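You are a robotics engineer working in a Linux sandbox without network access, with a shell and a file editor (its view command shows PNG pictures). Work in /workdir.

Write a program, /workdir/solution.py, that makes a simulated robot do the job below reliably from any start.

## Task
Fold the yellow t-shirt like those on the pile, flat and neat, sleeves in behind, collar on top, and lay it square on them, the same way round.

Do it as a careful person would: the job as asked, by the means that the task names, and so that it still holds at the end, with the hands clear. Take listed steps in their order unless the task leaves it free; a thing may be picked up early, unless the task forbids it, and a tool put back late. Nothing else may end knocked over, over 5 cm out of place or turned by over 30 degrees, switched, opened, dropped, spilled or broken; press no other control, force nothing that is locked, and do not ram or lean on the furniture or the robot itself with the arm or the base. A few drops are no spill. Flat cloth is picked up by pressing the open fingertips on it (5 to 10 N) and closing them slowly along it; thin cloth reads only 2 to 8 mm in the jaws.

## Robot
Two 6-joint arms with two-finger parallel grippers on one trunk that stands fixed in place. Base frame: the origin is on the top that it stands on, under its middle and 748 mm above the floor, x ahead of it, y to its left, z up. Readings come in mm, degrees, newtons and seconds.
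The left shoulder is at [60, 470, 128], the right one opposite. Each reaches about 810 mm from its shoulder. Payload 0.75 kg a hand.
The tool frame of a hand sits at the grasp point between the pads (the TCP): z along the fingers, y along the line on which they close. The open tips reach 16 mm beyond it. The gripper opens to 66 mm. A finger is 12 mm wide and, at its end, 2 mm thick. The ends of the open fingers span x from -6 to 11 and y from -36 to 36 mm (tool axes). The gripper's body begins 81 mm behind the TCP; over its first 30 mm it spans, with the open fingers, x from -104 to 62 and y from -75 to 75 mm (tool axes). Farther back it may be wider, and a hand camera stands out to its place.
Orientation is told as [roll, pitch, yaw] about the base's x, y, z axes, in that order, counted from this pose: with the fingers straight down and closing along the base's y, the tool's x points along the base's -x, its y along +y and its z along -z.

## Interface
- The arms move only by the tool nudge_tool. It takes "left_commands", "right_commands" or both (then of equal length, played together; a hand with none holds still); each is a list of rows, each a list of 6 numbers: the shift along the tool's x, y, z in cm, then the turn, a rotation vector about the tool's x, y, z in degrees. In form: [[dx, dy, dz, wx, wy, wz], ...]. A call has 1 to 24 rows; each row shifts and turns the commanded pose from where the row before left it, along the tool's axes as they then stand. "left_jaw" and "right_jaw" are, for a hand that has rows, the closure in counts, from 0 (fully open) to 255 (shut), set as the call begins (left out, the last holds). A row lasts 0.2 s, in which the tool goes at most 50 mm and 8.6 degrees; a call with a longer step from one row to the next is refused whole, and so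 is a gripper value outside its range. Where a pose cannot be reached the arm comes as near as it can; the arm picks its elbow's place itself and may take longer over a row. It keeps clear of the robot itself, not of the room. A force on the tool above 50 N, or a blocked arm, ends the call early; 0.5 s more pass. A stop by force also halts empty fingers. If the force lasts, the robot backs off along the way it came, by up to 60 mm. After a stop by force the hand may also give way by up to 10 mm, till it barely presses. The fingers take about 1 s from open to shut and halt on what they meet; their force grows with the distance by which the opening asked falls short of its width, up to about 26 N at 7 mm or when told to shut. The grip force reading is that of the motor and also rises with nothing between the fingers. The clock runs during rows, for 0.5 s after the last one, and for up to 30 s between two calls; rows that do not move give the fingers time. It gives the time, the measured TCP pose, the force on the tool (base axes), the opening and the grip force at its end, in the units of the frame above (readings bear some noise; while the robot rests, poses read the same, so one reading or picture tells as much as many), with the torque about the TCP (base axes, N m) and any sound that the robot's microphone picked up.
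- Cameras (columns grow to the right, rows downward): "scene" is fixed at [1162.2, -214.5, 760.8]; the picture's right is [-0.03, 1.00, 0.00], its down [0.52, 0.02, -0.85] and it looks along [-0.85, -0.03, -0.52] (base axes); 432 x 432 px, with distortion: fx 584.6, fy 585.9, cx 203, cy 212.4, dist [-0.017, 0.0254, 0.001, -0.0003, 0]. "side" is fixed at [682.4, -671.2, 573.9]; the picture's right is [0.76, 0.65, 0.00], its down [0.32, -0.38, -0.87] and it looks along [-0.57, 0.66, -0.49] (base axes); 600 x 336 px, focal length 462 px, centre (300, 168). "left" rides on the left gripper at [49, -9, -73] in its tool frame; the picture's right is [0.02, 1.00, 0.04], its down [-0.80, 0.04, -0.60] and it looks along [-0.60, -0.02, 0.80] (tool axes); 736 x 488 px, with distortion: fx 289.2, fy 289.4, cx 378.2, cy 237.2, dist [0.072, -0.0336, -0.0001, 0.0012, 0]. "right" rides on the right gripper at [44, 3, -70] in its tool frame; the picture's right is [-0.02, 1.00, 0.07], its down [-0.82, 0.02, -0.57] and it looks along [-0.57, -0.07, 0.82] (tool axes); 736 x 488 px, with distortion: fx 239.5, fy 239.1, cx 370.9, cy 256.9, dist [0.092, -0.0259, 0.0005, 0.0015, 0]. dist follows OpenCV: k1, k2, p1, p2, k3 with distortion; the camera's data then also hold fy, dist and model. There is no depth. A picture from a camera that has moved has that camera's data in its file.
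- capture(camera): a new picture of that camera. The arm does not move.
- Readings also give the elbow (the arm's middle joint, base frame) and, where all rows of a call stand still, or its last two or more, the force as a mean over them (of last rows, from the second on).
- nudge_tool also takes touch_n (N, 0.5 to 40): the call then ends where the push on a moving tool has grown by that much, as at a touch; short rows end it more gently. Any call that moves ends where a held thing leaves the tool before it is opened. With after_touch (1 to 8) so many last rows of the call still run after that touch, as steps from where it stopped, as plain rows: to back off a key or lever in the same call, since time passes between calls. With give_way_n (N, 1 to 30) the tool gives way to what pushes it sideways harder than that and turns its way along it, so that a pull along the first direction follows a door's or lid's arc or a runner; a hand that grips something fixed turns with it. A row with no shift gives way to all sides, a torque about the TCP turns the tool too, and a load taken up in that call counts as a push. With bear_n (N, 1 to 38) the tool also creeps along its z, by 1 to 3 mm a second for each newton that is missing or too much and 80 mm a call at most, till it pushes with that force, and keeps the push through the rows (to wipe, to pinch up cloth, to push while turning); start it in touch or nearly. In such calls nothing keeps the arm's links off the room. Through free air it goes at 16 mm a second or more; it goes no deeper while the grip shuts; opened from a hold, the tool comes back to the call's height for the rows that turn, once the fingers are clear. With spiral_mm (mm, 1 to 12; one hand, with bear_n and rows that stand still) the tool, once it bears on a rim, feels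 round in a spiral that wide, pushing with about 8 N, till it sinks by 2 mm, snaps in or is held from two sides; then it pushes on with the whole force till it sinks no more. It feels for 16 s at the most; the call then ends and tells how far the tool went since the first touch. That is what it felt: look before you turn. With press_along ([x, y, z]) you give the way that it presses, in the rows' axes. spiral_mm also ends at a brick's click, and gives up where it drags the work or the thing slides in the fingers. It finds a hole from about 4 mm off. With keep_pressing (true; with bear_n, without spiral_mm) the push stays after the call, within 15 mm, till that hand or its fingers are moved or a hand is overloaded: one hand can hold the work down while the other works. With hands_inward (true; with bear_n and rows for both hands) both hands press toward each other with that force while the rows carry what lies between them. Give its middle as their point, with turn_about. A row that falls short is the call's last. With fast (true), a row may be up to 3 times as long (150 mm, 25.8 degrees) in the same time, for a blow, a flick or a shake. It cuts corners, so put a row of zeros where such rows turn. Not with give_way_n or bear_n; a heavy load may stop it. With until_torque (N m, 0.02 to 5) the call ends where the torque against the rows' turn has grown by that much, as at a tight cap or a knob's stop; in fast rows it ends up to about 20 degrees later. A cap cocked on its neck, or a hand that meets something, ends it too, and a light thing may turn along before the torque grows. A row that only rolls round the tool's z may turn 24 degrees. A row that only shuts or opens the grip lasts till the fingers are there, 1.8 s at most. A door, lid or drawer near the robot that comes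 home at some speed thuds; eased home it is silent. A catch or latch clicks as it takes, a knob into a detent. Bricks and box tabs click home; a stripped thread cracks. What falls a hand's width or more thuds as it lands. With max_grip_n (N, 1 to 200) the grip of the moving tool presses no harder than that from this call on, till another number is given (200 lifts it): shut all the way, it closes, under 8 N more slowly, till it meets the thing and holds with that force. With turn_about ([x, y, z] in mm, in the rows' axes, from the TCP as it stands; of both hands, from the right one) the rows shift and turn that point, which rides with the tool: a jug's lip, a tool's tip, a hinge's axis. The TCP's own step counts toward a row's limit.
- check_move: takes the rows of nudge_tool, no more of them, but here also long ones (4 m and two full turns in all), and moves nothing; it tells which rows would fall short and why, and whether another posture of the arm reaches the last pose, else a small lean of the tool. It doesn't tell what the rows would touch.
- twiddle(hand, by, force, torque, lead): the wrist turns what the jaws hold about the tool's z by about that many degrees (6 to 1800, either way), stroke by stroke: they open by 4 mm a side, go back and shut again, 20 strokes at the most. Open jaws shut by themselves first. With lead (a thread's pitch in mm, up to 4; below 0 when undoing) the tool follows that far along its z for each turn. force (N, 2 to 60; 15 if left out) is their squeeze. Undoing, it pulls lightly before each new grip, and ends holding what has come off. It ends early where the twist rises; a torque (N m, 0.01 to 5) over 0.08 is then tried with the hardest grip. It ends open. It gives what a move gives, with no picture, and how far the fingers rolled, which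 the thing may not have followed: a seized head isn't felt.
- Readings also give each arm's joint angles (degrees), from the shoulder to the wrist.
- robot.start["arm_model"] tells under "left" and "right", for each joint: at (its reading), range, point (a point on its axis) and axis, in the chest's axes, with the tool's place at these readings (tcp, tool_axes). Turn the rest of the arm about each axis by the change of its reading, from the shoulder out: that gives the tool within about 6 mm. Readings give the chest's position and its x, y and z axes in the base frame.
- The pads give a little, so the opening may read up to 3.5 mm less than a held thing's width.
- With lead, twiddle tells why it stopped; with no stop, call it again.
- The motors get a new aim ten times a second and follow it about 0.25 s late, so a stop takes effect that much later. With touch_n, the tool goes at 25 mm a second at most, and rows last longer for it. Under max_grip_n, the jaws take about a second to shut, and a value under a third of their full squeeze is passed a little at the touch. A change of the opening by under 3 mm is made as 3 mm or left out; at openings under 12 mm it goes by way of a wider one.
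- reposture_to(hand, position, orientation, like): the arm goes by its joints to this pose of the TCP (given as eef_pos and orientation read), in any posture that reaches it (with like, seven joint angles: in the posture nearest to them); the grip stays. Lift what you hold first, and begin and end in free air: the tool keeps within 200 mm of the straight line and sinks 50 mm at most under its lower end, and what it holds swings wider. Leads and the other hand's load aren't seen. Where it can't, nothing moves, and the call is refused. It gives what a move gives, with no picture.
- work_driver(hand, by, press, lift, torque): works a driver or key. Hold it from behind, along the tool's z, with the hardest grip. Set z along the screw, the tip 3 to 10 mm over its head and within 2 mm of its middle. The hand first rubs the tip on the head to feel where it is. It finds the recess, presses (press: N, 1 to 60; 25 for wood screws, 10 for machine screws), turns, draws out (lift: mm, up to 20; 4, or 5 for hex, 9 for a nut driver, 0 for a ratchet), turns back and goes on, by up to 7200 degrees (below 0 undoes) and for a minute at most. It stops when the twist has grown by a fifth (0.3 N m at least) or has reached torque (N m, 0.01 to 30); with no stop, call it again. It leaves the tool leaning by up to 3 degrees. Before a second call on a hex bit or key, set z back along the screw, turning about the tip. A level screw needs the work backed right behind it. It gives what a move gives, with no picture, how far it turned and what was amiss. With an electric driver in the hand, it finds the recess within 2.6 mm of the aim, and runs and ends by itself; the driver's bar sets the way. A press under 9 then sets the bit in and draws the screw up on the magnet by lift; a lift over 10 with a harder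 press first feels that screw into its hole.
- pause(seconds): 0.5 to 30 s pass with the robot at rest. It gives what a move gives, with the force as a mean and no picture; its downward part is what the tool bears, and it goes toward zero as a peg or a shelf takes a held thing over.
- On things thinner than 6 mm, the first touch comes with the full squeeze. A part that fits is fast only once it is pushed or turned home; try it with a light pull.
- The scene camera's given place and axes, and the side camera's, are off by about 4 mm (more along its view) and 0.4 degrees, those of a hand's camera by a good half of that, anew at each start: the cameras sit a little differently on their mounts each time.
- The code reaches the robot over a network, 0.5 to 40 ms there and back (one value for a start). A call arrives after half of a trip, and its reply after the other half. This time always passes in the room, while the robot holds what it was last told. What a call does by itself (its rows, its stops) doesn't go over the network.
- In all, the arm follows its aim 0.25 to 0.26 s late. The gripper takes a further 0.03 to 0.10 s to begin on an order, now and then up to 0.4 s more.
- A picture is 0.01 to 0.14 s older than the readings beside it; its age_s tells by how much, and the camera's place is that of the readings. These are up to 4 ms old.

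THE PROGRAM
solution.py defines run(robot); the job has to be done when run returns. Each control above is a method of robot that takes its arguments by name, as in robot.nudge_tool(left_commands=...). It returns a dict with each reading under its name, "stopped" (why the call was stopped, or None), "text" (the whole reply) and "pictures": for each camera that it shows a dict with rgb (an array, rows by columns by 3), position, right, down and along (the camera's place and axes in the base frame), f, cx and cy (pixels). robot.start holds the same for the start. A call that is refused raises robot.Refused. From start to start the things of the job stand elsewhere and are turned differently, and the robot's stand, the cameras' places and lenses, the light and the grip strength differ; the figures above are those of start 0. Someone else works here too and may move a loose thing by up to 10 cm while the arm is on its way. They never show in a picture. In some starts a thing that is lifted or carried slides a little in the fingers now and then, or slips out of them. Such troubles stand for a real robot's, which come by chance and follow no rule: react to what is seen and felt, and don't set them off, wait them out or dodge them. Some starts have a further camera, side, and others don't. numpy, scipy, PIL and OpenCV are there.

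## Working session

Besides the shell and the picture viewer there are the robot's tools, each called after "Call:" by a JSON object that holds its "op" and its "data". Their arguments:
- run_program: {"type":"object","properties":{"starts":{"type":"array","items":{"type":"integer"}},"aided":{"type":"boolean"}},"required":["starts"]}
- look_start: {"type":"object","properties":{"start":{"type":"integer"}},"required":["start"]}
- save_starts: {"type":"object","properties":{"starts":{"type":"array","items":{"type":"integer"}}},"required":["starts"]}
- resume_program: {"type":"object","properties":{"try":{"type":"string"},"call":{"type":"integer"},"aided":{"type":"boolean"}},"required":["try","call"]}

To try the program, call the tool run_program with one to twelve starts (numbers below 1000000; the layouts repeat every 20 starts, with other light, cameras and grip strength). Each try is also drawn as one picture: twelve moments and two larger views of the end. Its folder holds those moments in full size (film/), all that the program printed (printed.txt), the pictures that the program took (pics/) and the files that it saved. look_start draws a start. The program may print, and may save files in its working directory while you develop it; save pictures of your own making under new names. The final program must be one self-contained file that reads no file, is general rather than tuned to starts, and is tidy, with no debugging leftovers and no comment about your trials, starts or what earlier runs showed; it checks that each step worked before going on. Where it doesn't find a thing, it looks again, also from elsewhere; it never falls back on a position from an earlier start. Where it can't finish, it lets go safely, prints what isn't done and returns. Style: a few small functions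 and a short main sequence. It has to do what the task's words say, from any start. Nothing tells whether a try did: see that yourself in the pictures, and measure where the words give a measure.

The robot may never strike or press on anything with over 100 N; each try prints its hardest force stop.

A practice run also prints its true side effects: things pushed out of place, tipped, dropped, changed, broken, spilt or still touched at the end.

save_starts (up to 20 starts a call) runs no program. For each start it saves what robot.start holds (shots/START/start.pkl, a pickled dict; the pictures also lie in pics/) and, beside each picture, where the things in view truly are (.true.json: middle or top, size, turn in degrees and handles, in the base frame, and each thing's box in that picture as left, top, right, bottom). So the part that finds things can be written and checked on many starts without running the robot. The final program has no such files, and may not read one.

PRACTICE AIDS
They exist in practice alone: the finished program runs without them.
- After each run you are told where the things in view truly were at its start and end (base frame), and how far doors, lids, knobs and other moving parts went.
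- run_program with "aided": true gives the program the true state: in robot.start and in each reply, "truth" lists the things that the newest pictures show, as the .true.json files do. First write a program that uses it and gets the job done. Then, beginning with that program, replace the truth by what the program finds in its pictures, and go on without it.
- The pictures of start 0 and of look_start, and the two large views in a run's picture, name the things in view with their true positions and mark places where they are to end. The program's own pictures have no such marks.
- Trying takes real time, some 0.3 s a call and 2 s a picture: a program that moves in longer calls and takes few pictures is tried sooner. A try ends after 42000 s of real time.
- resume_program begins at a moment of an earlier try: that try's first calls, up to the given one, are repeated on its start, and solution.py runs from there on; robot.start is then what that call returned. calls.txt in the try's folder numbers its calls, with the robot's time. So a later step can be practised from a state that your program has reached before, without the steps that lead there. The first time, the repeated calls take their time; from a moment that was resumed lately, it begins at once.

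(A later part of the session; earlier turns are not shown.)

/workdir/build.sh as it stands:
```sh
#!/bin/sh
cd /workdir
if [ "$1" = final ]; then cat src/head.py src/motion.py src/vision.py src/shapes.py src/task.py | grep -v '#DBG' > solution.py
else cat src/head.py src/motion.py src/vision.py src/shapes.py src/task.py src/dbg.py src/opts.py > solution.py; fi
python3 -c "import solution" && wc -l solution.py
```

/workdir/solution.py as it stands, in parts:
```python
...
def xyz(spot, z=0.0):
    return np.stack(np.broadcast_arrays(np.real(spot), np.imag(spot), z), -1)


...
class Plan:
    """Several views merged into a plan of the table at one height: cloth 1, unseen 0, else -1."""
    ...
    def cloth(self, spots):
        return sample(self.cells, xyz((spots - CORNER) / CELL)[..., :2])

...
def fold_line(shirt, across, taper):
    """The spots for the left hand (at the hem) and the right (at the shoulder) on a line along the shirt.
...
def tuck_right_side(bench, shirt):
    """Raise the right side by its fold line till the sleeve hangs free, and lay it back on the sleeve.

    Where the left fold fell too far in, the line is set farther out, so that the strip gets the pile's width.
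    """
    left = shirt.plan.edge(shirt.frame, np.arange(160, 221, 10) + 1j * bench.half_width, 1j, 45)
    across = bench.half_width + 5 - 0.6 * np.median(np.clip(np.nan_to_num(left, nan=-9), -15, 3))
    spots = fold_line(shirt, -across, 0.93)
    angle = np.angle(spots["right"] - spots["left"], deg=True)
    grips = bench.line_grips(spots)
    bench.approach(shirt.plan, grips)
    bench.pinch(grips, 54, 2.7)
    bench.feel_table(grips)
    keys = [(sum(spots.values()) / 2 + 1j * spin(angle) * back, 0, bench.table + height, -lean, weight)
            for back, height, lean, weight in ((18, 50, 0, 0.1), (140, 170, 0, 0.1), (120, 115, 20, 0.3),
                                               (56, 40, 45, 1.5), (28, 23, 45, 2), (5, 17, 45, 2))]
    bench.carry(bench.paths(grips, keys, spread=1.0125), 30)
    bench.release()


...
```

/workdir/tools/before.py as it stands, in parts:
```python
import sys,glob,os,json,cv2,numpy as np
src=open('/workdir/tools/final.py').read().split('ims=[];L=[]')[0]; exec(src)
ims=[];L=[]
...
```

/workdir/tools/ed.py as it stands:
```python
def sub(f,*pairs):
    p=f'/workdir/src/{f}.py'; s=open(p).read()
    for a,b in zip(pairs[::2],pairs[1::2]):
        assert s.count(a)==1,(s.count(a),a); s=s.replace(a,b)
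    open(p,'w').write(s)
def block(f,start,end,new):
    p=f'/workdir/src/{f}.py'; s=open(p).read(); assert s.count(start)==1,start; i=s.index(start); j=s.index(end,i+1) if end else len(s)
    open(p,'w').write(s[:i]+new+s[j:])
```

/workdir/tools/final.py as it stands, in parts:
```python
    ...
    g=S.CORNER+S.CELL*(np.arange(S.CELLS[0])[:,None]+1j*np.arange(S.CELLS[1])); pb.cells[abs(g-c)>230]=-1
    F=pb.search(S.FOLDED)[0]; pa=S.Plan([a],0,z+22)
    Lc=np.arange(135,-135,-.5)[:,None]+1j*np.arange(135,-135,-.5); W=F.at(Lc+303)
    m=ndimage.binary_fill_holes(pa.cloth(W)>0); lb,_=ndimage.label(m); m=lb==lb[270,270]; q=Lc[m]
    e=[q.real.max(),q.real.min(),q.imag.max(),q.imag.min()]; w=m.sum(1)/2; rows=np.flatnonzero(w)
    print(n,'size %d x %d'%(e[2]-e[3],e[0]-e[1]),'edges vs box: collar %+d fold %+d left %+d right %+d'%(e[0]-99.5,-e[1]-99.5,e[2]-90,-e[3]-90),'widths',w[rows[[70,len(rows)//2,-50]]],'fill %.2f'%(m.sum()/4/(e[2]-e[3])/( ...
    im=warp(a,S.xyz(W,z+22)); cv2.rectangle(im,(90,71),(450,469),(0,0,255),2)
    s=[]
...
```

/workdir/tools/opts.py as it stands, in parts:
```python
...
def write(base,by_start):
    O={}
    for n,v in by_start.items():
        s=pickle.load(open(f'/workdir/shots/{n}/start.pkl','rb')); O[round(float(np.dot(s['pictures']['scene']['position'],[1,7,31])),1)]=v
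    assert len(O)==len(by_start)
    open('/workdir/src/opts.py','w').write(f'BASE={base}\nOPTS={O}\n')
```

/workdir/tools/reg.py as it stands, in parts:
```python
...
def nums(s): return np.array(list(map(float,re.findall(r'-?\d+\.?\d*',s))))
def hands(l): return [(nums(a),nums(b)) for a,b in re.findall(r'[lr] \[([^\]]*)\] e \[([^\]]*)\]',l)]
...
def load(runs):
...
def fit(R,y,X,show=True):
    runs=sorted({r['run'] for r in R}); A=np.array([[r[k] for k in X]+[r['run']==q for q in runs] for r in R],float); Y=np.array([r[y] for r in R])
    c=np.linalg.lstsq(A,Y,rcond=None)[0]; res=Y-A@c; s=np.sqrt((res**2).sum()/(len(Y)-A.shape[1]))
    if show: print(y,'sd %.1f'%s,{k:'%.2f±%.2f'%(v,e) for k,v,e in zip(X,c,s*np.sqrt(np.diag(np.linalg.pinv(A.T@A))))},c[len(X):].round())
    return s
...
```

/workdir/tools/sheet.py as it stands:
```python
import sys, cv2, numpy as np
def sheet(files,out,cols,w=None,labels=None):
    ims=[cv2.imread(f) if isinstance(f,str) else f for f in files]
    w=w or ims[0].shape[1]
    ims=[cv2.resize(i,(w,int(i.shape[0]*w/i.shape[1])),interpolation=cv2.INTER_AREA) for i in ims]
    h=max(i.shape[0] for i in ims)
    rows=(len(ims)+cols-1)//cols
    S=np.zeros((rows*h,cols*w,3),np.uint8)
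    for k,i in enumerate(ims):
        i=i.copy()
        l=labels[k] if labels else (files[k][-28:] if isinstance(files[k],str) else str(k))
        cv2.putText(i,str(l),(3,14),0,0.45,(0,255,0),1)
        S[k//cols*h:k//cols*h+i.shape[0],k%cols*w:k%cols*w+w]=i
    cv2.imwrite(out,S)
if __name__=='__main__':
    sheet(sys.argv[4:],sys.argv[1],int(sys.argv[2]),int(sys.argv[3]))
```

View /workdir/view/b.png

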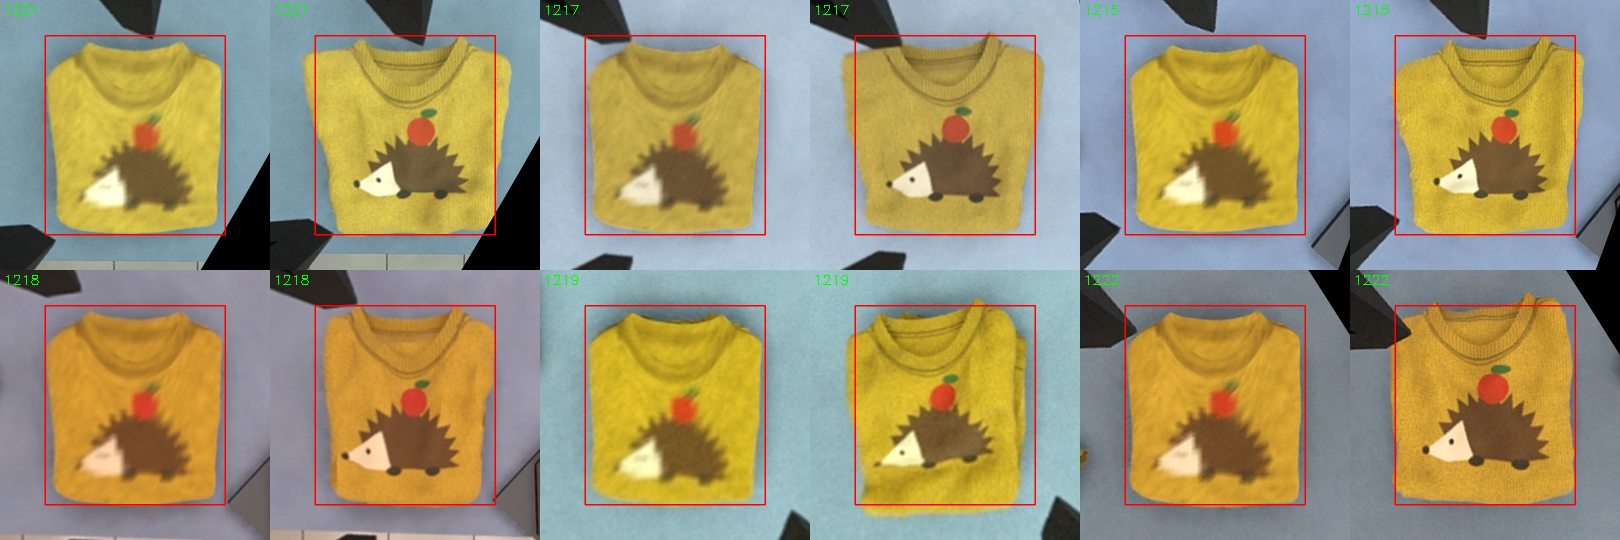

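```bash
cd /workdir && cat > tools/overlap.py <<'EOF'
import sys; sys.path.insert(0,'tools')
from reg import *
out=[]
for r in load(sys.argv[1:]):
    L=open(f"/workdir/runs/{r['run']}_start{r['n']}/log.txt").read().split('\n'); Ts=[i for i,l in enumerate(L) if l.startswith('   T')]; o=[]
    for k in (-3,-2,-1):
        c=nums(L[Ts[k]])[:15].reshape(5,3); (l,el),(rr,er)=hands(L[Ts[k]-1]); u=(rr-l)/np.linalg.norm(rr-l)
        if k==-3: u=np.cross([0,0,1],u)
        o.append((c[2]-c[3])@u)
        if k==-2: w=np.cross(u,[0,0,1]); ex=[*((c[2:4]-c[4])@w),*((c[:2]-c[4])@w),*(c[2:4,2]-c[4,2])]; hh=(c[0]-c[1])@u
        if k==-3: h0=(c[0]-c[1])@u
    for l in L:
        if l.startswith('END'): e=nums(l); o.append(e[15]-e[17]); h1=e[11]-e[13]
    out.append((r['n']%20,r['run'],np.round(o).astype(int),int(r['shw']),int(r['FL']+r['FR']),np.round(ex).astype(int),np.round([h0,hh,h1]).astype(int)))
for x in sorted(out,key=lambda x:x[:2]): print(*x)
A=np.array([x[2] for x in out if len(x[2])==5]); print(A.mean(0),A.std(0)); print(np.corrcoef(np.c_[A,[x[3:5] for x in out if len(x[2])==5]].T))
EOF
python3 tools/overlap.py 031 033 036; python3 tools/final.py 037 | cut -c1-22 | tr '\n' ';'
```

```text
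1 033 [64  5 17 17 15] 186 199 [-10 -30   0 -25  36  43] [58 89 97]
1 036 [96 52 47 49 49] 168 195 [ -4 -13 -13 -13  27  41] [45 65 78]
2 031 [78 48 50 51 50] 155 164 [-12 -32 -43 -31  44  66] [66 51 50]
2 036 [ 54 -40 -43 -44 -44] 165 182 [-53 -54 -52 -65  39  46] [69 73 85]
2 036 [66 14 17 16 18] 166 176 [ -2 -32 -40 -12  51  42] [64 46 47]
3 033 [72 47 50 53 60] 173 181 [-18 -37 -43 -42  36  58] [42 85 95]
4 033 [81 52 55 55 51] 176 191 [ -7  -5 -29 -16  44  59] [68 70 76]
4 036 [117 104 102 104 104] 161 175 [ -6  -9 -20 -31  59  64] [26 53 62]
5 031 [76 55 50 52 53] 159 181 [-16 -33 -22 -46  57  49] [28 65 85]
5 033 [77 55 59 60 60] 172 175 [-21 -19 -37 -22  54  60] [36 59 62]
6 033 [82 40 43 44 43] 178 189 [-12 -10 -22 -26  39  53] [88 82 77]
6 036 [91 40 48 48 47] 167 197 [-24 -29 -43 -24  44  48] [ 80 107 133]
8 031 [61 69 74 77 78] 155 170 [ 19 -20  -5 -34  55  45] [59 44 41]
8 033 [86 62 68 67 64] 167 198 [ 12 -15 -18 -20  53  41] [ 56  68 102]
8 036 [53 46 46 49 50] 156 177 [  8 -30 -18 -52  45  56] [25 39 49]
9 031 [89 25 30 34 29] 160 180 [ -7 -48 -37 -38  39  53] [49 62 70]
10 031 [66 37 51 51 46] 158 184 [ 21 -24  -8 -18  37  69] [41 76 91]
10 036 [88 34 35 35 34] 156 184 [-43 -51 -56 -53  26   9] [23 34 74]
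11 031 [6 1 5 5 5] 168 191 [  6   1 -43 -18  48  54] [41 41 40]
12 031 [71 38 35 35 36] 163 182 [-47 -46 -78 -56  50  40] [42 75 92]
12 033 [58 28 32 31 30] 175 191 [-50 -52 -65 -61  51  29] [41 71 79]
12 036 [94 83 94 94 94] 163 179 [ 12  -2   1 -29  60  74] [40 66 81]
13 031 [63 30 37 36 37] 166 194 [ -7 -15 -14 -30  50  28] [ 59 119 130]
13 033 [93 30 32 32 32] 171 187 [  8 -32 -25 -38  52  35] [ 68  81 110]
14 033 [91 38 42 42 41] 173 190 [-21 -39 -50 -40  44  33] [29 69 70]
14 036 [84 60 63 65 66] 166 173 [-23 -38 -47 -49  41  49] [33 33 46]
15 031 [71 62 61 61 63] 169 180 [  1 -12 -28 -20  52  42] [34 49 58]
16 031 [77 62 66 68 69] 162 183 [-24 -36 -53 -48  55  46] [69 71 88]
16 036 [99 74 77 77 76] 165 176 [ -9 -27 -32 -38  65  40] [47 31 34]
17 031 [ 69   0 -13 -13 -14] 159 206 [-18 -50 -27 -51  23  59] [108 126 143]
17 033 [68  7 16 17 14] 178 186 [-27 -41 -19 -19  29  50] [73 79 95]
17 036 [93 55 49 50 48] 172 192 [ -6   3  -5 -17  33  62] [50 65 83]
18 033 [50  4 21 20 21] 177 206 [  6 -15 -15 -14  56  24] [57 75 77]
18 036 [ 65  -8 -16 -15 -17] 169 185 [-23 -25 -28 -35  28  41] [51 67 76]
19 031 [86 42 45 47 48] 163 186 [ -4 -19 -16 -30  50  42] [ 38  87 104]
19 033 [86 42 49 50 50] 174 191 [  4 -29 -26 -33  50  35] [39 68 77]
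[75.58 38.69 41.5  42.22 41.83] [18.75 27.68 28.54 28.97 29.29]
[[ 1.    0.62  0.57  0.57  0.56 -0.08 -0.15]
 [ 0.62  1.    0.98  0.98  0.98 -0.27 -0.41]
 [ 0.57  0.98  1.    1.    1.   -0.2  -0.38]
 [ 0.57  0.98  1.    1.    1.   -0.21 -0.39]
 [ 0.56  0.98  1.    1.    1.   -0.21 -0.4 ]
 [-0.08 -0.27 -0.2  -0.21 -0.21  1.    0.5 ]
 [-0.15 -0.41 -0.38 -0.39 -0.4   0.5   1.  ]]
1100 size 176 x 214 ed;1101 size 183 x 209 ed;1102 size 194 x 201 ed;1103 size 192 x 201 ed;1104 size 185 x 196 ed;1105 size 189 x 215 ed;1106 no end views;1108 size 183 x 200 ed;1109 size 189 x 215 ed;1110 size 195 x 199 ed;1111 size 186 x 204 ed;1112 size 180 x 199 ed;
```

```bash
cd /workdir && grep -h -E "^(edges|line)" runs/036_start481/log.txt; cat > tools/wid.py <<'EOF'
import sys; sys.path.insert(0,'tools')
from reg import *
R=[]
for r in load(sys.argv[1:]):
    L=open(f"/workdir/runs/{r['run']}_start{r['n']}/log.txt").read().split('\n')
    e=nums([l for l in L if l.startswith('edges 1')][-1]); ln=[nums(l) for l in L if l.startswith('line')]; hw=nums([l for l in L if l.startswith('pile')][0])[-2]
    if len(e)<6 or abs(r['top'])>40: continue
    r.update(l0=e[3],l1=e[4],l2=e[5],pr=e[2],a0=-ln[-1][1],a2=-ln[-1][3],hw=hw,FW=r['FL']+r['FR']); r['a1']=(r['a0']+r['a2'])/2; R.append(r)
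print(len(R))
for run in sys.argv[1:]: print(run,{k:'%.0f±%.1f'%(np.mean([r[k] for r in R if r['run']==run]),np.std([r[k] for r in R if r['run']==run])) for k in 'hw l0 l1 l2 pr a0 a2 shw midw hemw FW'.split()})
for y,X in (('shw','l2 a2'),('shw','l0 l1 l2 a2 pr'),('FW','l2 a2'),('FW','l0 l1 l2 a2 pr'),('FW','l2 a2 px'),('wt','l2 a2 px'),('midw','l1 a1'),('midw','l0 l1 l2 a1 pr'),('hemw','l0 a0'),('hemw','l0 l1 l2 a0 pr')): fit(R,y,X.split())
EOF
python3 tools/wid.py 026 027 031 032 033 036
```

```text
edges 0 (262,-1)
line [(28,78) (350,86)]
edges 1 (259,-5) [60.5 65.5 71.5]
line [(34,-88) (346,-97)]
edges 2 (259,2) [73.5 74.5 83.5] [80.5 73.5 82.5]
71
026 {'hw': '82±1.1', 'l0': '67±11.8', 'l1': '72±5.0', 'l2': '80±2.8', 'pr': '-6±1.4', 'a0': '83±2.7', 'a2': '95±1.0', 'shw': '174±9.4', 'midw': '162±9.1', 'hemw': '161±10.2', 'FW': '193±8.7'}
027 {'hw': '82±1.1', 'l0': '69±5.9', 'l1': '72±4.0', 'l2': '79±3.6', 'pr': '-5±1.5', 'a0': '83±4.4', 'a2': '91±4.8', 'shw': '168±8.6', 'midw': '157±6.4', 'hemw': '159±8.0', 'FW': '189±11.0'}
031 {'hw': '81±0.7', 'l0': '69±7.0', 'l1': '70±5.2', 'l2': '78±2.9', 'pr': '-6±1.2', 'a0': '82±3.8', 'a2': '89±4.3', 'shw': '161±4.4', 'midw': '154±4.1', 'hemw': '157±5.6', 'FW': '184±10.3'}
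032 {'hw': '81±0.5', 'l0': '68±6.8', 'l1': '70±4.3', 'l2': '75±5.6', 'pr': '-6±1.5', 'a0': '84±3.1', 'a2': '90±3.3', 'shw': '158±5.6', 'midw': '151±6.0', 'hemw': '157±8.4', 'FW': '176±4.6'}
033 {'hw': '81±0.6', 'l0': '69±5.7', 'l1': '72±3.3', 'l2': '80±3.5', 'pr': '-5±1.4', 'a0': '87±2.8', 'a2': '96±3.2', 'shw': '175±4.5', 'midw': '162±4.1', 'hemw': '162±5.1', 'FW': '191±7.9'}
036 {'hw': '81±0.8', 'l0': '68±5.5', 'l1': '71±4.9', 'l2': '78±4.3', 'pr': '-6±1.4', 'a0': '84±3.0', 'a2': '92±3.6', 'shw': '164±4.6', 'midw': '157±7.1', 'hemw': '158±7.5', 'FW': '183±7.9'}
shw sd 6.1 {'l2': '0.58±0.22', 'a2': '0.97±0.25'} [35. 34. 30. 27. 35. 30.]
shw sd 5.7 {'l0': '0.12±0.14', 'l1': '0.65±0.38', 'l2': '0.29±0.24', 'a2': '1.47±0.31', 'pr': '-0.55±0.53'} [-48. -47. -49. -53. -48. -51.]
FW sd 8.2 {'l2': '0.57±0.30', 'a2': '1.32±0.33'} [22. 23. 22. 14. 17. 17.]
FW sd 8.0 {'l0': '-0.01±0.20', 'l1': '0.84±0.53', 'l2': '0.27±0.34', 'a2': '1.91±0.44', 'pr': '-0.35±0.74'} [-71. -68. -66. -75. -76. -74.]
FW sd 8.0 {'l2': '0.52±0.29', 'a2': '1.26±0.32', 'px': '-0.02±0.01'} [36. 37. 36. 29. 33. 31.]
wt sd 11.4 {'l2': '0.65±0.42', 'a2': '1.03±0.46', 'px': '-0.04±0.01'} [43. 46. 48. 38. 51. 43.]
midw sd 5.5 {'l1': '1.18±0.21', 'a1': '1.33±0.28'} [-42. -44. -43. -47. -45. -44.]
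midw sd 5.5 {'l0': '0.11±0.14', 'l1': '1.05±0.35', 'l2': '0.04±0.23', 'a1': '1.26±0.30', 'pr': '-0.69±0.50'} [-41. -43. -42. -46. -43. -43.]
hemw sd 6.4 {'l0': '0.66±0.11', 'a0': '0.65±0.24'} [63. 59. 58. 58. 61. 59.]
hemw sd 6.3 {'l0': '0.42±0.16', 'l1': '0.66±0.38', 'l2': '0.12±0.27', 'a0': '1.17±0.33', 'pr': '-0.17±0.57'} [-22. -26. -25. -25. -26. -26.]
```

```bash
cd /workdir && python3 - <<'EOF'
exec(open('tools/ed.py').read())
sub('task','''np.arange(160, 221, 10) + 1j * bench.half_width, 1j, 45)
    across = bench.half_width + 5 - 0.6 * np.median(np.clip(np.nan_to_num(left, nan=-9), -15, 3))
    spots = fold_line(shirt, -across, 0.93)''','''np.arange(160, 351, 10) + 1j * bench.half_width, 1j, 45)
    across = bench.half_width + 4.5 - 0.6 * np.mean(np.clip(np.nan_to_num(left, nan=-7), -15, 8))
    spots = fold_line(shirt, -across, 0.945)''')
EOF
./build.sh final && cp solution.py /tmp/solution_047.py && rm -rf /tmp/src_047 && cp -r src /tmp/src_047 && OMP_NUM_THREADS=1 python3 tools/fake.py 1
python3 - <<'EOF'
s=open('/workdir/tools/final.py').read()
s=s.replace("pa=S.Plan([a],0,z+22)","pa=S.Plan([a],0,z+28)").replace("S.xyz(W,z+22)","S.xyz(W,z+28)")
s=s.replace("    m=ndimage.binary_fill_holes(pa.cloth","    m=ndimage.binary_fill_holes(pb.cloth(W)>0); lb,_=ndimage.label(m); q0=Lc[lb==lb[270,270]]\n    m=ndimage.binary_fill_holes(pa.cloth")
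s=s.replace("'edges vs box: collar %+d fold %+d left %+d right %+d'%(e[0]-99.5,-e[1]-99.5,e[2]-90,-e[3]-90)","'vs pile %+d x %+d'%(e[2]-e[3]-np.ptp(q0.imag),e[0]-e[1]-np.ptp(q0.real)),'edges c %+d f %+d l %+d r %+d'%(e[0]-q0.real.max(),q0.real.min()-e[1],e[2]-q0.imag.max(),q0.imag.min()-e[3])")
open('/workdir/tools/final.py','w').write(s)
EOF
python3 tools/final.py 037,046 | cut -c1-72
```

```text
1002 solution.py
Not done: the shirt sticks out over the edge of the pile
1 clock 240.8 cpu 10
1100 size 174 x 208 vs pile +0 x +16 edges c +15 f +1 l +2 r -2 widths [
1101 size 180 x 204 vs pile +8 x +14 edges c +9 f +5 l +1 r +7 widths [1
1102 size 190 x 197 vs pile +22 x +9 edges c +15 f -6 l +18 r +4 widths 
1103 size 189 x 197 vs pile +12 x +5 edges c +9 f -3 l +3 r +9 widths [1
1104 size 183 x 192 vs pile +13 x +4 edges c +4 f +0 l +7 r +5 widths [1
1105 size 187 x 213 vs pile +17 x +22 edges c +12 f +10 l +12 r +4 width
1106 no end views
1108 size 179 x 196 vs pile +8 x +6 edges c +0 f +5 l +0 r +8 widths [17
1109 size 184 x 212 vs pile +17 x +24 edges c +13 f +11 l +17 r +0 width
1110 size 191 x 196 vs pile +23 x +9 edges c +11 f -2 l +8 r +15 widths 
1111 size 183 x 200 vs pile +16 x +15 edges c +11 f +4 l +12 r +4 widths
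1112 size 177 x 194 vs pile +4 x +5 edges c +6 f -1 l +5 r -1 widths [17
1206 size 180 x 204 vs pile +9 x +17 edges c +11 f +6 l +11 r -1 widths 
1213 size 195 x 194 vs pile +27 x +9 edges c +1 f +7 l +14 r +13 widths 
1214 size 177 x 206 vs pile +8 x +20 edges c +22 f -2 l +8 r +0 widths [
1215 size 190 x 197 vs pile +22 x +10 edges c +6 f +3 l +8 r +14 widths 
1216 size 195 x 200 vs pile +24 x +11 edges c +5 f +6 l +15 r +9 widths 
1217 size 200 x 200 vs pile +28 x +10 edges c +8 f +2 l +16 r +12 widths
1218 size 169 x 198 vs pile -4 x +5 edges c +5 f +0 l -7 r +2 widths [16
1219 size 179 x 214 vs pile +8 x +23 edges c +13 f +10 l +12 r -4 widths
1220 size 189 x 198 vs pile +20 x +8 edges c +8 f +0 l +14 r +6 widths [
1221 size 206 x 197 vs pile +32 x +7 edges c +5 f +1 l +13 r +19 widths 
1222 size 183 x 209 vs pile +11 x +16 edges c +19 f -3 l +8 r +3 widths 
1223 size 173 x 202 vs pile -2 x +12 edges c +9 f +2 l -4 r +2 widths [1
```

Call:
{"op": "run_program", "data": {"starts": [1301,1317,1304,1305,1308,1309,1310,1311,1312,1313,1316,1302]}}

```text
start 1301: the program ran to its end; ended at 277 s after 111 calls; force stops 0; side effects: none; picture: runs/047_start1301/film.png
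truly, at the start (base frame, mm): yellow t-shirt middle [352.0, -143.0, -6.0], its own corners (two of the hem, then the upper outer ends) [[99.0, -159.0, -7.0], [292.0, -390.0, -6.0], [578.0, -255.0, -5.0], [282.0, 98.0, -5.0]], the middle of its top edge [491.0, -27.0, -7.0], 100% lying open; folded yellow t-shirt middle [168.0, 196.0, 42.0], turned 132.0 degrees; folded yellow t-shirt middle [171.0, 190.0, 22.0], turned 133.0 degrees; folded yellow t-shirt middle [170.0, 200.0, 1.0], turned 131.0 degrees
truly, at the end (base frame, mm): yellow t-shirt middle [175.0, 207.0, 66.0], its own corners (two of the hem, then the upper outer ends) [[135.0, 122.0, 61.0], [85.0, 179.0, 69.0], [170.0, 152.0, 69.0], [114.0, 226.0, 65.0]], the middle of its top edge [102.0, 140.0, 57.0], 26% lying open; folded yellow t-shirt middle [168.0, 196.0, 42.0], turned 132.0 degrees; folded yellow t-shirt middle [171.0, 190.0, 22.0], turned 133.0 degrees; folded yellow t-shirt middle [170.0, 200.0, 1.0], turned 131.0 degrees

start 1317: the program ran to its end; ended at 325 s after 142 calls; force stops 0; side effects: none; picture: runs/047_start1317/film.png
truly, at the start (base frame, mm): yellow t-shirt middle [290.0, -190.0, -2.0], its own corners (two of the hem, then the upper outer ends) [[80.0, -48.0, -3.0], [92.0, -349.0, -2.0], [401.0, -416.0, -2.0], [382.0, 44.0, -2.0]], the middle of its top edge [470.0, -183.0, -3.0], 100% lying open; folded yellow t-shirt middle [212.0, 150.0, 46.0], turned 119.0 degrees; folded yellow t-shirt middle [215.0, 146.0, 25.0], turned 120.0 degrees; folded yellow t-shirt middle [217.0, 152.0, 5.0], turned 117.0 degrees
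truly, at the end (base frame, mm): yellow t-shirt middle [208.0, 156.0, 69.0], its own corners (two of the hem, then the upper outer ends) [[171.0, 70.0, 64.0], [128.0, 144.0, 73.0], [168.0, 112.0, 75.0], [155.0, 119.0, 63.0]], the middle of its top edge [113.0, 127.0, 59.0], 30% lying open; folded yellow t-shirt middle [212.0, 150.0, 46.0], turned 119.0 degrees; folded yellow t-shirt middle [215.0, 146.0, 25.0], turned 120.0 degrees; folded yellow t-shirt middle [217.0, 152.0, 5.0], turned 117.0 degrees
Setback: an arm did not get where it was sent

start 1304: the program ran to its end; ended at 301 s after 123 calls; force stops 0; side effects: none; picture: runs/047_start1304/film.png
truly, at the start (base frame, mm): yellow t-shirt middle [292.0, -186.0, -2.0], its own corners (two of the hem, then the upper outer ends) [[78.0, -48.0, -3.0], [96.0, -348.0, -2.0], [406.0, -410.0, -1.0], [379.0, 50.0, -1.0]], the middle of its top edge [472.0, -175.0, -3.0], 100% lying open; folded yellow t-shirt middle [223.0, 193.0, 46.0], turned 80.0 degrees; folded yellow t-shirt middle [223.0, 188.0, 26.0], turned 82.0 degrees; folded yellow t-shirt middle [230.0, 193.0, 6.0], turned 79.0 degrees
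truly, at the end (base frame, mm): yellow t-shirt middle [223.0, 190.0, 68.0], its own corners (two of the hem, then the upper outer ends) [[135.0, 156.0, 64.0], [155.0, 247.0, 69.0], [149.0, 208.0, 63.0], [175.0, 190.0, 61.0]], the middle of its top edge [131.0, 200.0, 60.0], 30% lying open; folded yellow t-shirt middle [223.0, 193.0, 46.0], turned 80.0 degrees; folded yellow t-shirt middle [223.0, 188.0, 26.0], turned 82.0 degrees; folded yellow t-shirt middle [230.0, 193.0, 6.0], turned 79.0 degrees

start 1305: the program ran to its end; ended at 282 s after 110 calls; force stops 0; side effects: none; picture: runs/047_start1305/film.png
truly, at the start (base frame, mm): yellow t-shirt middle [419.0, -193.0, -3.0], its own corners (two of the hem, then the upper outer ends) [[228.0, -34.0, -4.0], [209.0, -333.0, -4.0], [435.0, -291.0, 16.0], [540.0, 23.0, -4.0]], the middle of its top edge [599.0, -213.0, -4.0], 98% lying open; folded yellow t-shirt middle [498.0, 200.0, 45.0], turned 91.0 degrees; folded yellow t-shirt middle [497.0, 192.0, 24.0], turned 92.0 degrees; folded yellow t-shirt middle [502.0, 200.0, 4.0], turned 89.0 degrees; price stand middle [112.0, 328.0, 50.0], turned 26.0 degrees
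truly, at the end (base frame, mm): yellow t-shirt middle [513.0, 200.0, 66.0], its own corners (two of the hem, then the upper outer ends) [[457.0, 86.0, 39.0], [433.0, 253.0, 60.0], [466.0, 160.0, 64.0], [485.0, 225.0, 60.0]], the middle of its top edge [410.0, 178.0, 56.0], 31% lying open; price stand middle [112.0, 328.0, 50.0], turned 26.0 degrees; folded yellow t-shirt middle [498.0, 200.0, 45.0], turned 91.0 degrees; folded yellow t-shirt middle [497.0, 192.0, 24.0], turned 92.0 degrees; folded yellow t-shirt middle [502.0, 200.0, 4.0], turned 89.0 degrees

start 1308: the program ran to its end; ended at 319 s after 133 calls; force stops 0; side effects: none; picture: runs/047_start1308/film.png
truly, at the start (base frame, mm): yellow t-shirt middle [348.0, -135.0, -5.0], its own corners (two of the hem, then the upper outer ends) [[98.0, -148.0, -6.0], [291.0, -372.0, -6.0], [576.0, -232.0, -6.0], [280.0, -76.0, 6.0]], the middle of its top edge [480.0, -8.0, -6.0], 94% lying open; folded yellow t-shirt middle [154.0, 187.0, 43.0], turned 118.0 degrees; folded yellow t-shirt middle [156.0, 183.0, 22.0], turned 119.0 degrees; folded yellow t-shirt middle [159.0, 192.0, 2.0], turned 117.0 degrees
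truly, at the end (base frame, mm): yellow t-shirt middle [151.0, 195.0, 66.0], its own corners (two of the hem, then the upper outer ends) [[89.0, 146.0, 57.0], [84.0, 178.0, 74.0], [121.0, 145.0, 78.0], [84.0, 158.0, 67.0]], the middle of its top edge [58.0, 166.0, 55.0], 28% lying open; folded yellow t-shirt middle [154.0, 187.0, 43.0], turned 118.0 degrees; folded yellow t-shirt middle [156.0, 183.0, 22.0], turned 119.0 degrees; folded yellow t-shirt middle [159.0, 192.0, 2.0], turned 117.0 degrees

start 1309: the program ran to its end; ended at 284 s after 118 calls; force stops 0; side effects: none; picture: runs/047_start1309/film.png
truly, at the start (base frame, mm): yellow t-shirt middle [267.0, -215.0, -6.0], its own corners (two of the hem, then the upper outer ends) [[81.0, -43.0, -6.0], [47.0, -342.0, -5.0], [342.0, -456.0, -5.0], [394.0, 2.0, -5.0]], the middle of its top edge [447.0, -236.0, -6.0], 100% lying open; folded yellow t-shirt middle [347.0, 152.0, 43.0], turned 84.0 degrees; folded yellow t-shirt middle [345.0, 146.0, 22.0], turned 86.0 degrees; folded yellow t-shirt middle [351.0, 153.0, 2.0], turned 83.0 degrees
truly, at the end (base frame, mm): yellow t-shirt middle [356.0, 153.0, 64.0], its own corners (two of the hem, then the upper outer ends) [[267.0, 113.0, 56.0], [276.0, 200.0, 58.0], [296.0, 125.0, 64.0], [315.0, 176.0, 58.0]], the middle of its top edge [255.0, 155.0, 55.0], 28% lying open; folded yellow t-shirt middle [347.0, 152.0, 43.0], turned 84.0 degrees; folded yellow t-shirt middle [345.0, 146.0, 22.0], turned 86.0 degrees; folded yellow t-shirt middle [351.0, 153.0, 2.0], turned 83.0 degrees

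start 1310: the program ran to its end; ended at 291 s after 121 calls; force stops 0; side effects: none; picture: runs/047_start1310/film.png
truly, at the start (base frame, mm): yellow t-shirt middle [246.0, -187.0, -5.0], its own corners (two of the hem, then the upper outer ends) [[123.0, -175.0, 16.0], [41.0, -335.0, -5.0], [348.0, -411.0, -7.0], [339.0, 48.0, -6.0]], the middle of its top edge [424.0, -180.0, -7.0], 97% lying open; folded yellow t-shirt middle [263.0, 188.0, 42.0], turned 58.0 degrees; folded yellow t-shirt middle [265.0, 183.0, 22.0], turned 59.0 degrees; folded yellow t-shirt middle [273.0, 183.0, 1.0], turned 56.0 degrees
truly, at the end (base frame, mm): yellow t-shirt middle [265.0, 188.0, 66.0], its own corners (two of the hem, then the upper outer ends) [[193.0, 232.0, 65.0], [216.0, 258.0, 59.0], [200.0, 173.0, 68.0], [233.0, 238.0, 69.0]], the middle of its top edge [183.0, 239.0, 61.0], 28% lying open; folded yellow t-shirt middle [263.0, 188.0, 42.0], turned 58.0 degrees; folded yellow t-shirt middle [265.0, 183.0, 22.0], turned 59.0 degrees; folded yellow t-shirt middle [273.0, 183.0, 1.0], turned 56.0 degrees

start 1311: the program ran to its end; ended at 281 s after 111 calls; force stops 0; side effects: none; picture: runs/047_start1311/film.png
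truly, at the start (base frame, mm): yellow t-shirt middle [269.0, -163.0, 1.0], its own corners (two of the hem, then the upper outer ends) [[57.0, -32.0, 0.0], [79.0, -332.0, 0.0], [334.0, -273.0, 31.0], [358.0, 67.0, 0.0]], the middle of its top edge [449.0, -158.0, 0.0], 97% lying open; folded yellow t-shirt middle [298.0, 231.0, 49.0], turned 82.0 degrees; folded yellow t-shirt middle [298.0, 226.0, 28.0], turned 83.0 degrees; folded yellow t-shirt middle [305.0, 232.0, 8.0], turned 80.0 degrees
truly, at the end (base frame, mm): yellow t-shirt middle [300.0, 228.0, 71.0], its own corners (two of the hem, then the upper outer ends) [[214.0, 214.0, 68.0], [229.0, 263.0, 67.0], [240.0, 204.0, 80.0], [254.0, 253.0, 68.0]], the middle of its top edge [202.0, 248.0, 59.0], 29% lying open; folded yellow t-shirt middle [298.0, 231.0, 49.0], turned 82.0 degrees; folded yellow t-shirt middle [298.0, 226.0, 28.0], turned 83.0 degrees; folded yellow t-shirt middle [305.0, 232.0, 8.0], turned 80.0 degrees

start 1312: the program ran to its end; ended at 276 s after 112 calls; force stops 0; side effects: none; picture: runs/047_start1312/film.png
truly, at the start (base frame, mm): yellow t-shirt middle [409.0, -162.0, -6.0], its own corners (two of the hem, then the upper outer ends) [[188.0, -36.0, -8.0], [222.0, -335.0, -7.0], [525.0, -357.0, -3.0], [484.0, 76.0, -7.0]], the middle of its top edge [587.0, -145.0, -8.0], 100% lying open; folded yellow t-shirt middle [376.0, 230.0, 41.0], turned 102.0 degrees; folded yellow t-shirt middle [376.0, 222.0, 21.0], turned 103.0 degrees; folded yellow t-shirt middle [380.0, 229.0, 1.0], turned 101.0 degrees
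truly, at the end (base frame, mm): yellow t-shirt middle [390.0, 239.0, 64.0], its own corners (two of the hem, then the upper outer ends) [[305.0, 190.0, 59.0], [288.0, 308.0, 59.0], [369.0, 201.0, 65.0], [351.0, 299.0, 66.0]], the middle of its top edge [296.0, 206.0, 56.0], 25% lying open; folded yellow t-shirt middle [376.0, 230.0, 41.0], turned 102.0 degrees; folded yellow t-shirt middle [376.0, 222.0, 21.0], turned 103.0 degrees; folded yellow t-shirt middle [380.0, 229.0, 1.0], turned 101.0 degrees

start 1313: the program ran to its end; ended at 301 s after 124 calls; force stops 0; side effects: none; picture: runs/047_start1313/film.png
truly, at the start (base frame, mm): yellow t-shirt middle [338.0, -126.0, -6.0], its own corners (two of the hem, then the upper outer ends) [[83.0, -143.0, -6.0], [271.0, -233.0, 1.0], [558.0, -250.0, -7.0], [272.0, 111.0, -6.0]], the middle of its top edge [477.0, -20.0, -7.0], 96% lying open; folded yellow t-shirt middle [100.0, 198.0, 42.0], turned 108.0 degrees; folded yellow t-shirt middle [103.0, 195.0, 21.0], turned 109.0 degrees; folded yellow t-shirt middle [106.0, 203.0, 1.0], turned 107.0 degrees
truly, at the end (base frame, mm): yellow t-shirt middle [112.0, 207.0, 67.0], its own corners (two of the hem, then the upper outer ends) [[32.0, 150.0, 62.0], [42.0, 207.0, 58.0], [93.0, 158.0, 71.0], [44.0, 232.0, 71.0]], the middle of its top edge [20.0, 184.0, 56.0], 27% lying open; folded yellow t-shirt middle [100.0, 198.0, 42.0], turned 108.0 degrees; folded yellow t-shirt middle [103.0, 195.0, 21.0], turned 109.0 degrees; folded yellow t-shirt middle [106.0, 203.0, 1.0], turned 107.0 degrees

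start 1316: the program ran to its end; ended at 299 s after 124 calls; force stops 0; side effects: none; picture: runs/047_start1316/film.png
truly, at the start (base frame, mm): yellow t-shirt middle [295.0, -188.0, -3.0], its own corners (two of the hem, then the upper outer ends) [[77.0, -56.0, -3.0], [104.0, -356.0, -2.0], [416.0, -409.0, -2.0], [375.0, 50.0, -2.0]], the middle of its top edge [474.0, -172.0, -3.0], 100% lying open; folded yellow t-shirt middle [182.0, 197.0, 46.0], turned 120.0 degrees; folded yellow t-shirt middle [185.0, 192.0, 25.0], turned 121.0 degrees; folded yellow t-shirt middle [187.0, 198.0, 5.0], turned 119.0 degrees
truly, at the end (base frame, mm): yellow t-shirt middle [184.0, 206.0, 71.0], its own corners (two of the hem, then the upper outer ends) [[113.0, 150.0, 67.0], [93.0, 206.0, 65.0], [156.0, 148.0, 78.0], [132.0, 209.0, 71.0]], the middle of its top edge [104.0, 153.0, 66.0], 27% lying open; folded yellow t-shirt middle [182.0, 197.0, 46.0], turned 120.0 degrees; folded yellow t-shirt middle [185.0, 192.0, 25.0], turned 121.0 degrees; folded yellow t-shirt middle [187.0, 198.0, 5.0], turned 119.0 degrees

start 1302: the program ran to its end; ended at 289 s after 121 calls; force stops 0; side effects: none; picture: runs/047_start1302/film.png
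truly, at the start (base frame, mm): yellow t-shirt middle [296.0, -193.0, -6.0], its own corners (two of the hem, then the upper outer ends) [[84.0, -54.0, -8.0], [106.0, -355.0, -7.0], [421.0, -405.0, -8.0], [403.0, 23.0, -8.0]], the middle of its top edge [429.0, -216.0, -8.0], 96% lying open; folded yellow t-shirt middle [211.0, 198.0, 41.0], turned 96.0 degrees; folded yellow t-shirt middle [211.0, 192.0, 20.0], turned 97.0 degrees; folded yellow t-shirt middle [215.0, 200.0, 0.0], turned 94.0 degrees
truly, at the end (base frame, mm): yellow t-shirt middle [214.0, 196.0, 64.0], its own corners (two of the hem, then the upper outer ends) [[141.0, 151.0, 60.0], [122.0, 236.0, 58.0], [177.0, 162.0, 67.0], [152.0, 188.0, 58.0]], the middle of its top edge [117.0, 201.0, 53.0], 30% lying open; folded yellow t-shirt middle [211.0, 198.0, 41.0], turned 96.0 degrees; folded yellow t-shirt middle [211.0, 192.0, 20.0], turned 97.0 degrees; folded yellow t-shirt middle [215.0, 200.0, 0.0], turned 94.0 degrees
```

```bash
cd /workdir && python3 tools/final.py 047 | cut -c1-100; python3 tools/strips.py 1305 1317 1304 1312; sed -n '46,100p' runs/047_start1317/calls.txt | sed 's/ s nudge_tool/n/;s/ s capture/c/' | tr '\n' ','
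```

```text
1301 size 174 x 206 vs pile +1 x +17 edges c +7 f +9 l -3 r +5 widths [172.5 162.  139.5] fill 0.84 
1302 size 191 x 200 vs pile +22 x +10 edges c +12 f -2 l +17 r +5 widths [162. 182. 175.] fill 0.85 
1304 size 211 x 200 vs pile +40 x +11 edges c +11 f +0 l +18 r +21 widths [202. 196. 162.] fill 0.79
1305 size 199 x 225 vs pile +29 x +33 edges c +13 f +19 l +17 r +11 widths [164. 190. 160.] fill 0.8
1308 size 179 x 196 vs pile +11 x +8 edges c +4 f +4 l -6 r +17 widths [177.5 165.5 155.5] fill 0.86
1309 size 181 x 210 vs pile +10 x +18 edges c +13 f +5 l +6 r +4 widths [173.5 173.5 154.5] fill 0.8
1310 size 180 x 205 vs pile +9 x +15 edges c +14 f +0 l +11 r -2 widths [178.5 173.  145.5] fill 0.8
1311 size 185 x 200 vs pile +17 x +12 edges c +12 f +0 l +9 r +8 widths [184.  175.5 163.5] fill 0.8
1312 size 178 x 202 vs pile +6 x +15 edges c +1 f +14 l -6 r +13 widths [175. 159. 145.] fill 0.81 
1313 size 174 x 200 vs pile +8 x +16 edges c +4 f +12 l +0 r +8 widths [159.  164.5 148.5] fill 0.81
1316 size 181 x 202 vs pile +8 x +10 edges c +6 f +4 l +1 r +7 widths [180.5 170.  153. ] fill 0.84 
1317 size 203 x 204 vs pile +29 x +13 edges c +12 f +1 l +7 r +22 widths [200.5 186.  167. ] fill 0.
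46 103.5n,47 104.3n,48 111.4n,49 116.8n,50 122.3n,51 125.1n,52 126.6n,53 128.2n,54 133.0n,55 133.0c,56 138.6n,57 141.7n,58 141.7c,59 144.7n,60 144.7c,61 149.4n,62 149.4c,63 154.6n,64 154.6c,65 154.7c,66 157.3n,67 159.8n,68 167.0n,69 172.6n,70 173.9n,71 175.4n,72 180.2n,73 180.2c,74 185.7n,75 187.2n,76 187.2c,77 190.3n,78 190.3c,79 193.2n,80 193.2c,81 197.0n,82 197.0c,83 204.3n,84 205.5n,85 205.5c,86 205.6c,87 207.9n,88 209.1n,89 209.8n,90 210.6n,91 211.9n,92 214.2n,93 215.7n,94 216.5n,95 217.3n,96 218.0n,97 218.7n,98 224.3n,99 227.1n,100 227.1c,
```

View /workdir/view/b.png

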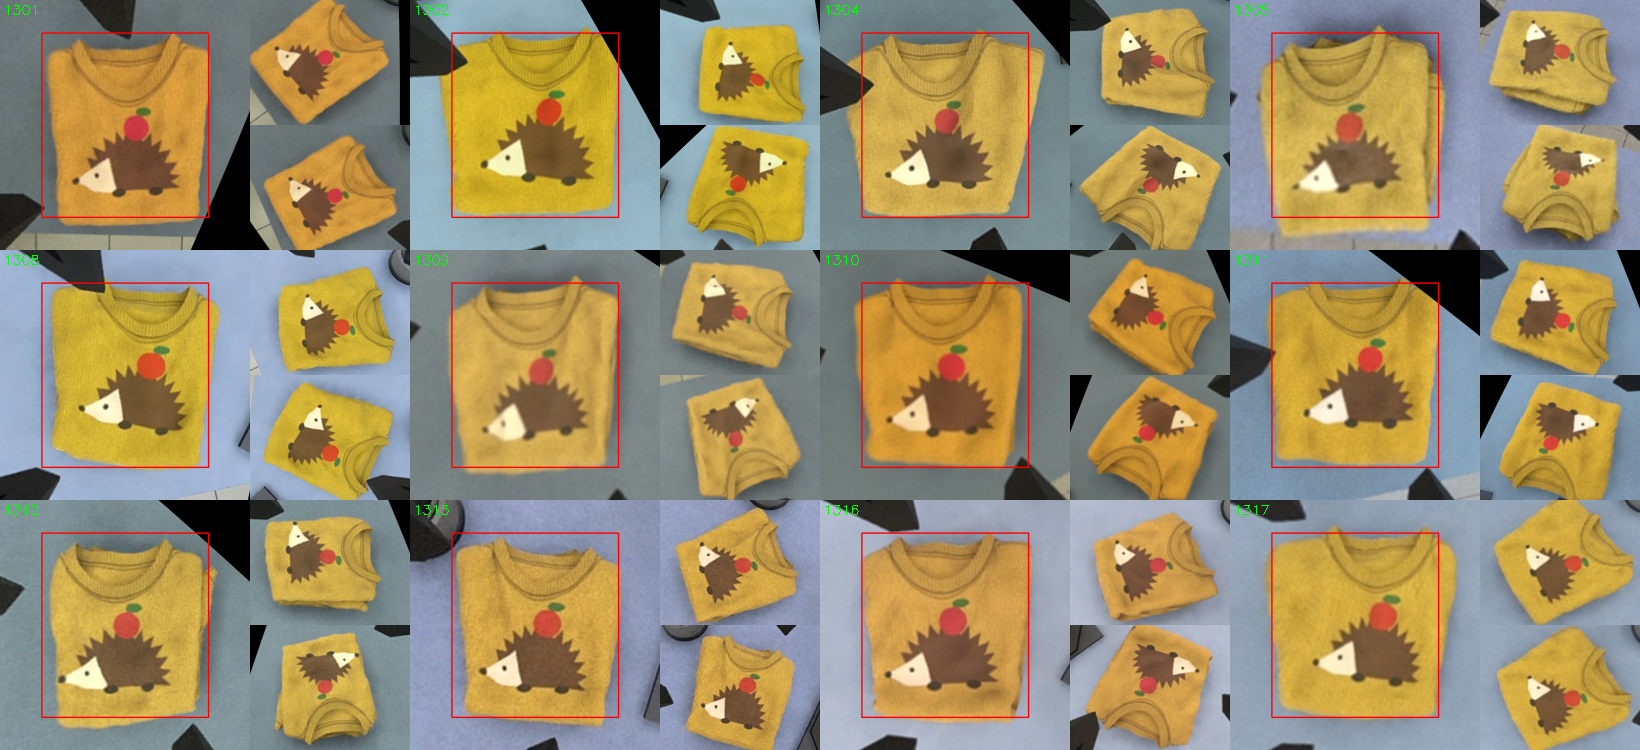

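View /workdir/view/a.png

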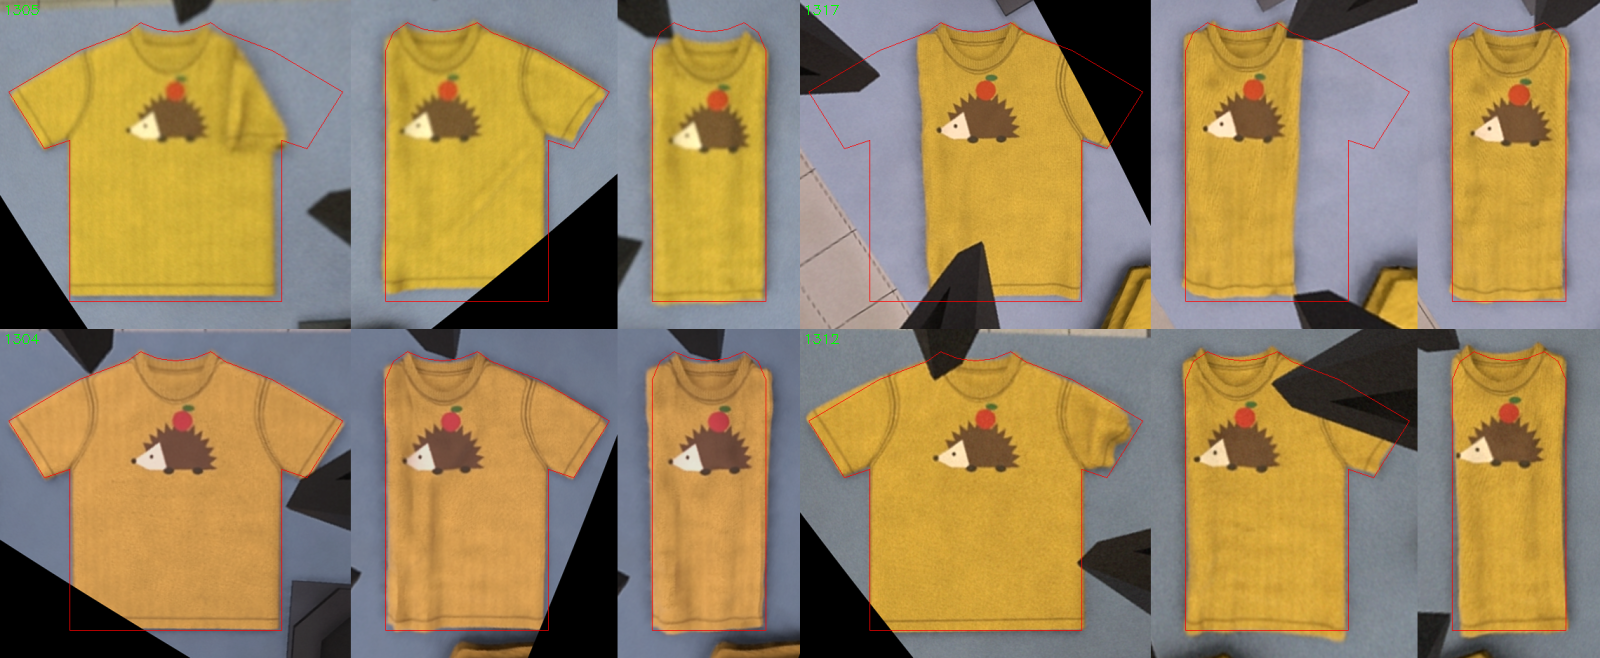

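```bash
cd /workdir && for r in 046_start1217 047_start1304 047_start1305; do sed -n '78,105p' runs/$r/calls.txt | sed 's/ s nudge_tool/n/;s/ s capture/c/' | tr '\n' ','; echo; done; ls runs/046_start1217/pics/000* runs/047_start130[45]/pics/000*png; cat src/exp.py | head -40
```

```text
78 193.7c,79 196.6n,80 196.6c,81 199.4n,82 199.5c,83 207.1n,84 208.2n,85 208.3c,86 208.3c,87 210.7n,88 211.5n,89 212.2n,90 213.0n,91 213.7n,92 215.2n,93 217.6n,94 219.2n,95 220.0n,96 220.7n,97 221.5n,98 228.6n,99 234.0n,100 237.3n,101 241.0n,102 242.4n,103 244.1n,104 248.9n,105 254.3n,
78 184.7n,79 189.5n,80 189.5c,81 195.0n,82 198.1n,83 198.2c,84 201.2n,85 201.3c,86 206.7n,87 208.0n,88 208.1c,89 213.1n,90 213.1c,91 216.7n,92 216.8c,93 219.6n,94 219.7c,95 226.7n,96 228.7n,97 228.7c,98 228.8c,99 231.2n,100 231.9n,101 233.1n,102 235.4n,103 237.0n,104 237.7n,105 244.8n,
78 190.1n,79 190.2c,80 194.8n,81 194.8c,82 199.3n,83 199.3c,84 206.4n,85 208.4n,86 208.4c,87 208.5c,88 210.8n,89 212.0n,90 214.3n,91 215.8n,92 223.0n,93 228.5n,94 232.3n,95 235.8n,96 237.2n,97 238.9n,98 244.7n,99 245.4n,100 250.8n,101 256.1n,102 261.3n,103 266.7n,104 268.2n,105 268.3c,
runs/046_start1217/pics/000_left.json
runs/046_start1217/pics/000_left.png
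runs/046_start1217/pics/000_right.json
runs/046_start1217/pics/000_right.png
runs/046_start1217/pics/000_scene.json
runs/046_start1217/pics/000_scene.png
runs/046_start1217/pics/000_side.json
runs/046_start1217/pics/000_side.png
runs/047_start1304/pics/000_left.png
runs/047_start1304/pics/000_right.png
runs/047_start1304/pics/000_scene.png
runs/047_start1304/pics/000_side.png
runs/047_start1305/pics/000_left.png
runs/047_start1305/pics/000_right.png
runs/047_start1305/pics/000_scene.png
runs/047_start1305/pics/000_side.png

def restore(robot,lines):
    bench=Bench(robot); nums=lambda s:np.array(list(map(float,re.findall(r'-?\d+\.?\d*',s))))
    c,p=map(nums,lines); bench.arms.errors={'left':c[:12],'right':c[12:24]}; bench.table=c[24]
    bench.pile=Frame(complex(p[0],p[1]),p[2]); bench.pile_top,bench.half_width,bench.pile_end=p[-3:]; bench.pile_print=bench.pile.at(250)
    return bench
def top(bench,name):
    p=bench.pile; z=bench.pile_top+18
    views=bench.look('left',p.at(300),z,[(0,0,380)])
    L=np.arange(440,165,-.5)[:,None]+1j*np.arange(135,-135,-.5); im=dbg_warp(views,bench.arms.errors,xyz(p.at(L),z))
    cv2.rectangle(im,(90,75),(450,473),(0,0,255),2); cv2.imwrite(f'x_{name}.png',im); dbg(name); dbg_truth(bench)
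def square_up(bench,to,height,lean):
    for side in (1,-1):
        tips=xyz(bench.pile.at(350+1j*side*np.array([128,128,to,to,to+20,to+20])),bench.pile_top+np.array([60,height,height,height,height,60]))
        axes=min(attitude(bench.pile.angle+side*np.array([-90,90]),np.array([lean,-lean])),key=lambda way:strain("left",tips,way,bench.floor).sum())
        dbg('strain',strain("left",tips,axes,bench.floor))
        bench.arms.travel({"left":(tips[0],axes)})
        bench.arms.follow({"left":[(tip,axes) for tip in tips[:4]]},12,46)
        bench.robot.capture(camera='left')
        bench.arms.follow({"left":[(tip,axes) for tip in tips[4:]]},12)
def run(robot):
    bench=restore(robot,LINES); dbg('VAR')
    top(bench,'0')
    square_up(bench,90,5,0); top(bench,'1')
    pat_flat(bench); top(bench,'3')
    dbg_end(bench); bench.arms.travel({})
```

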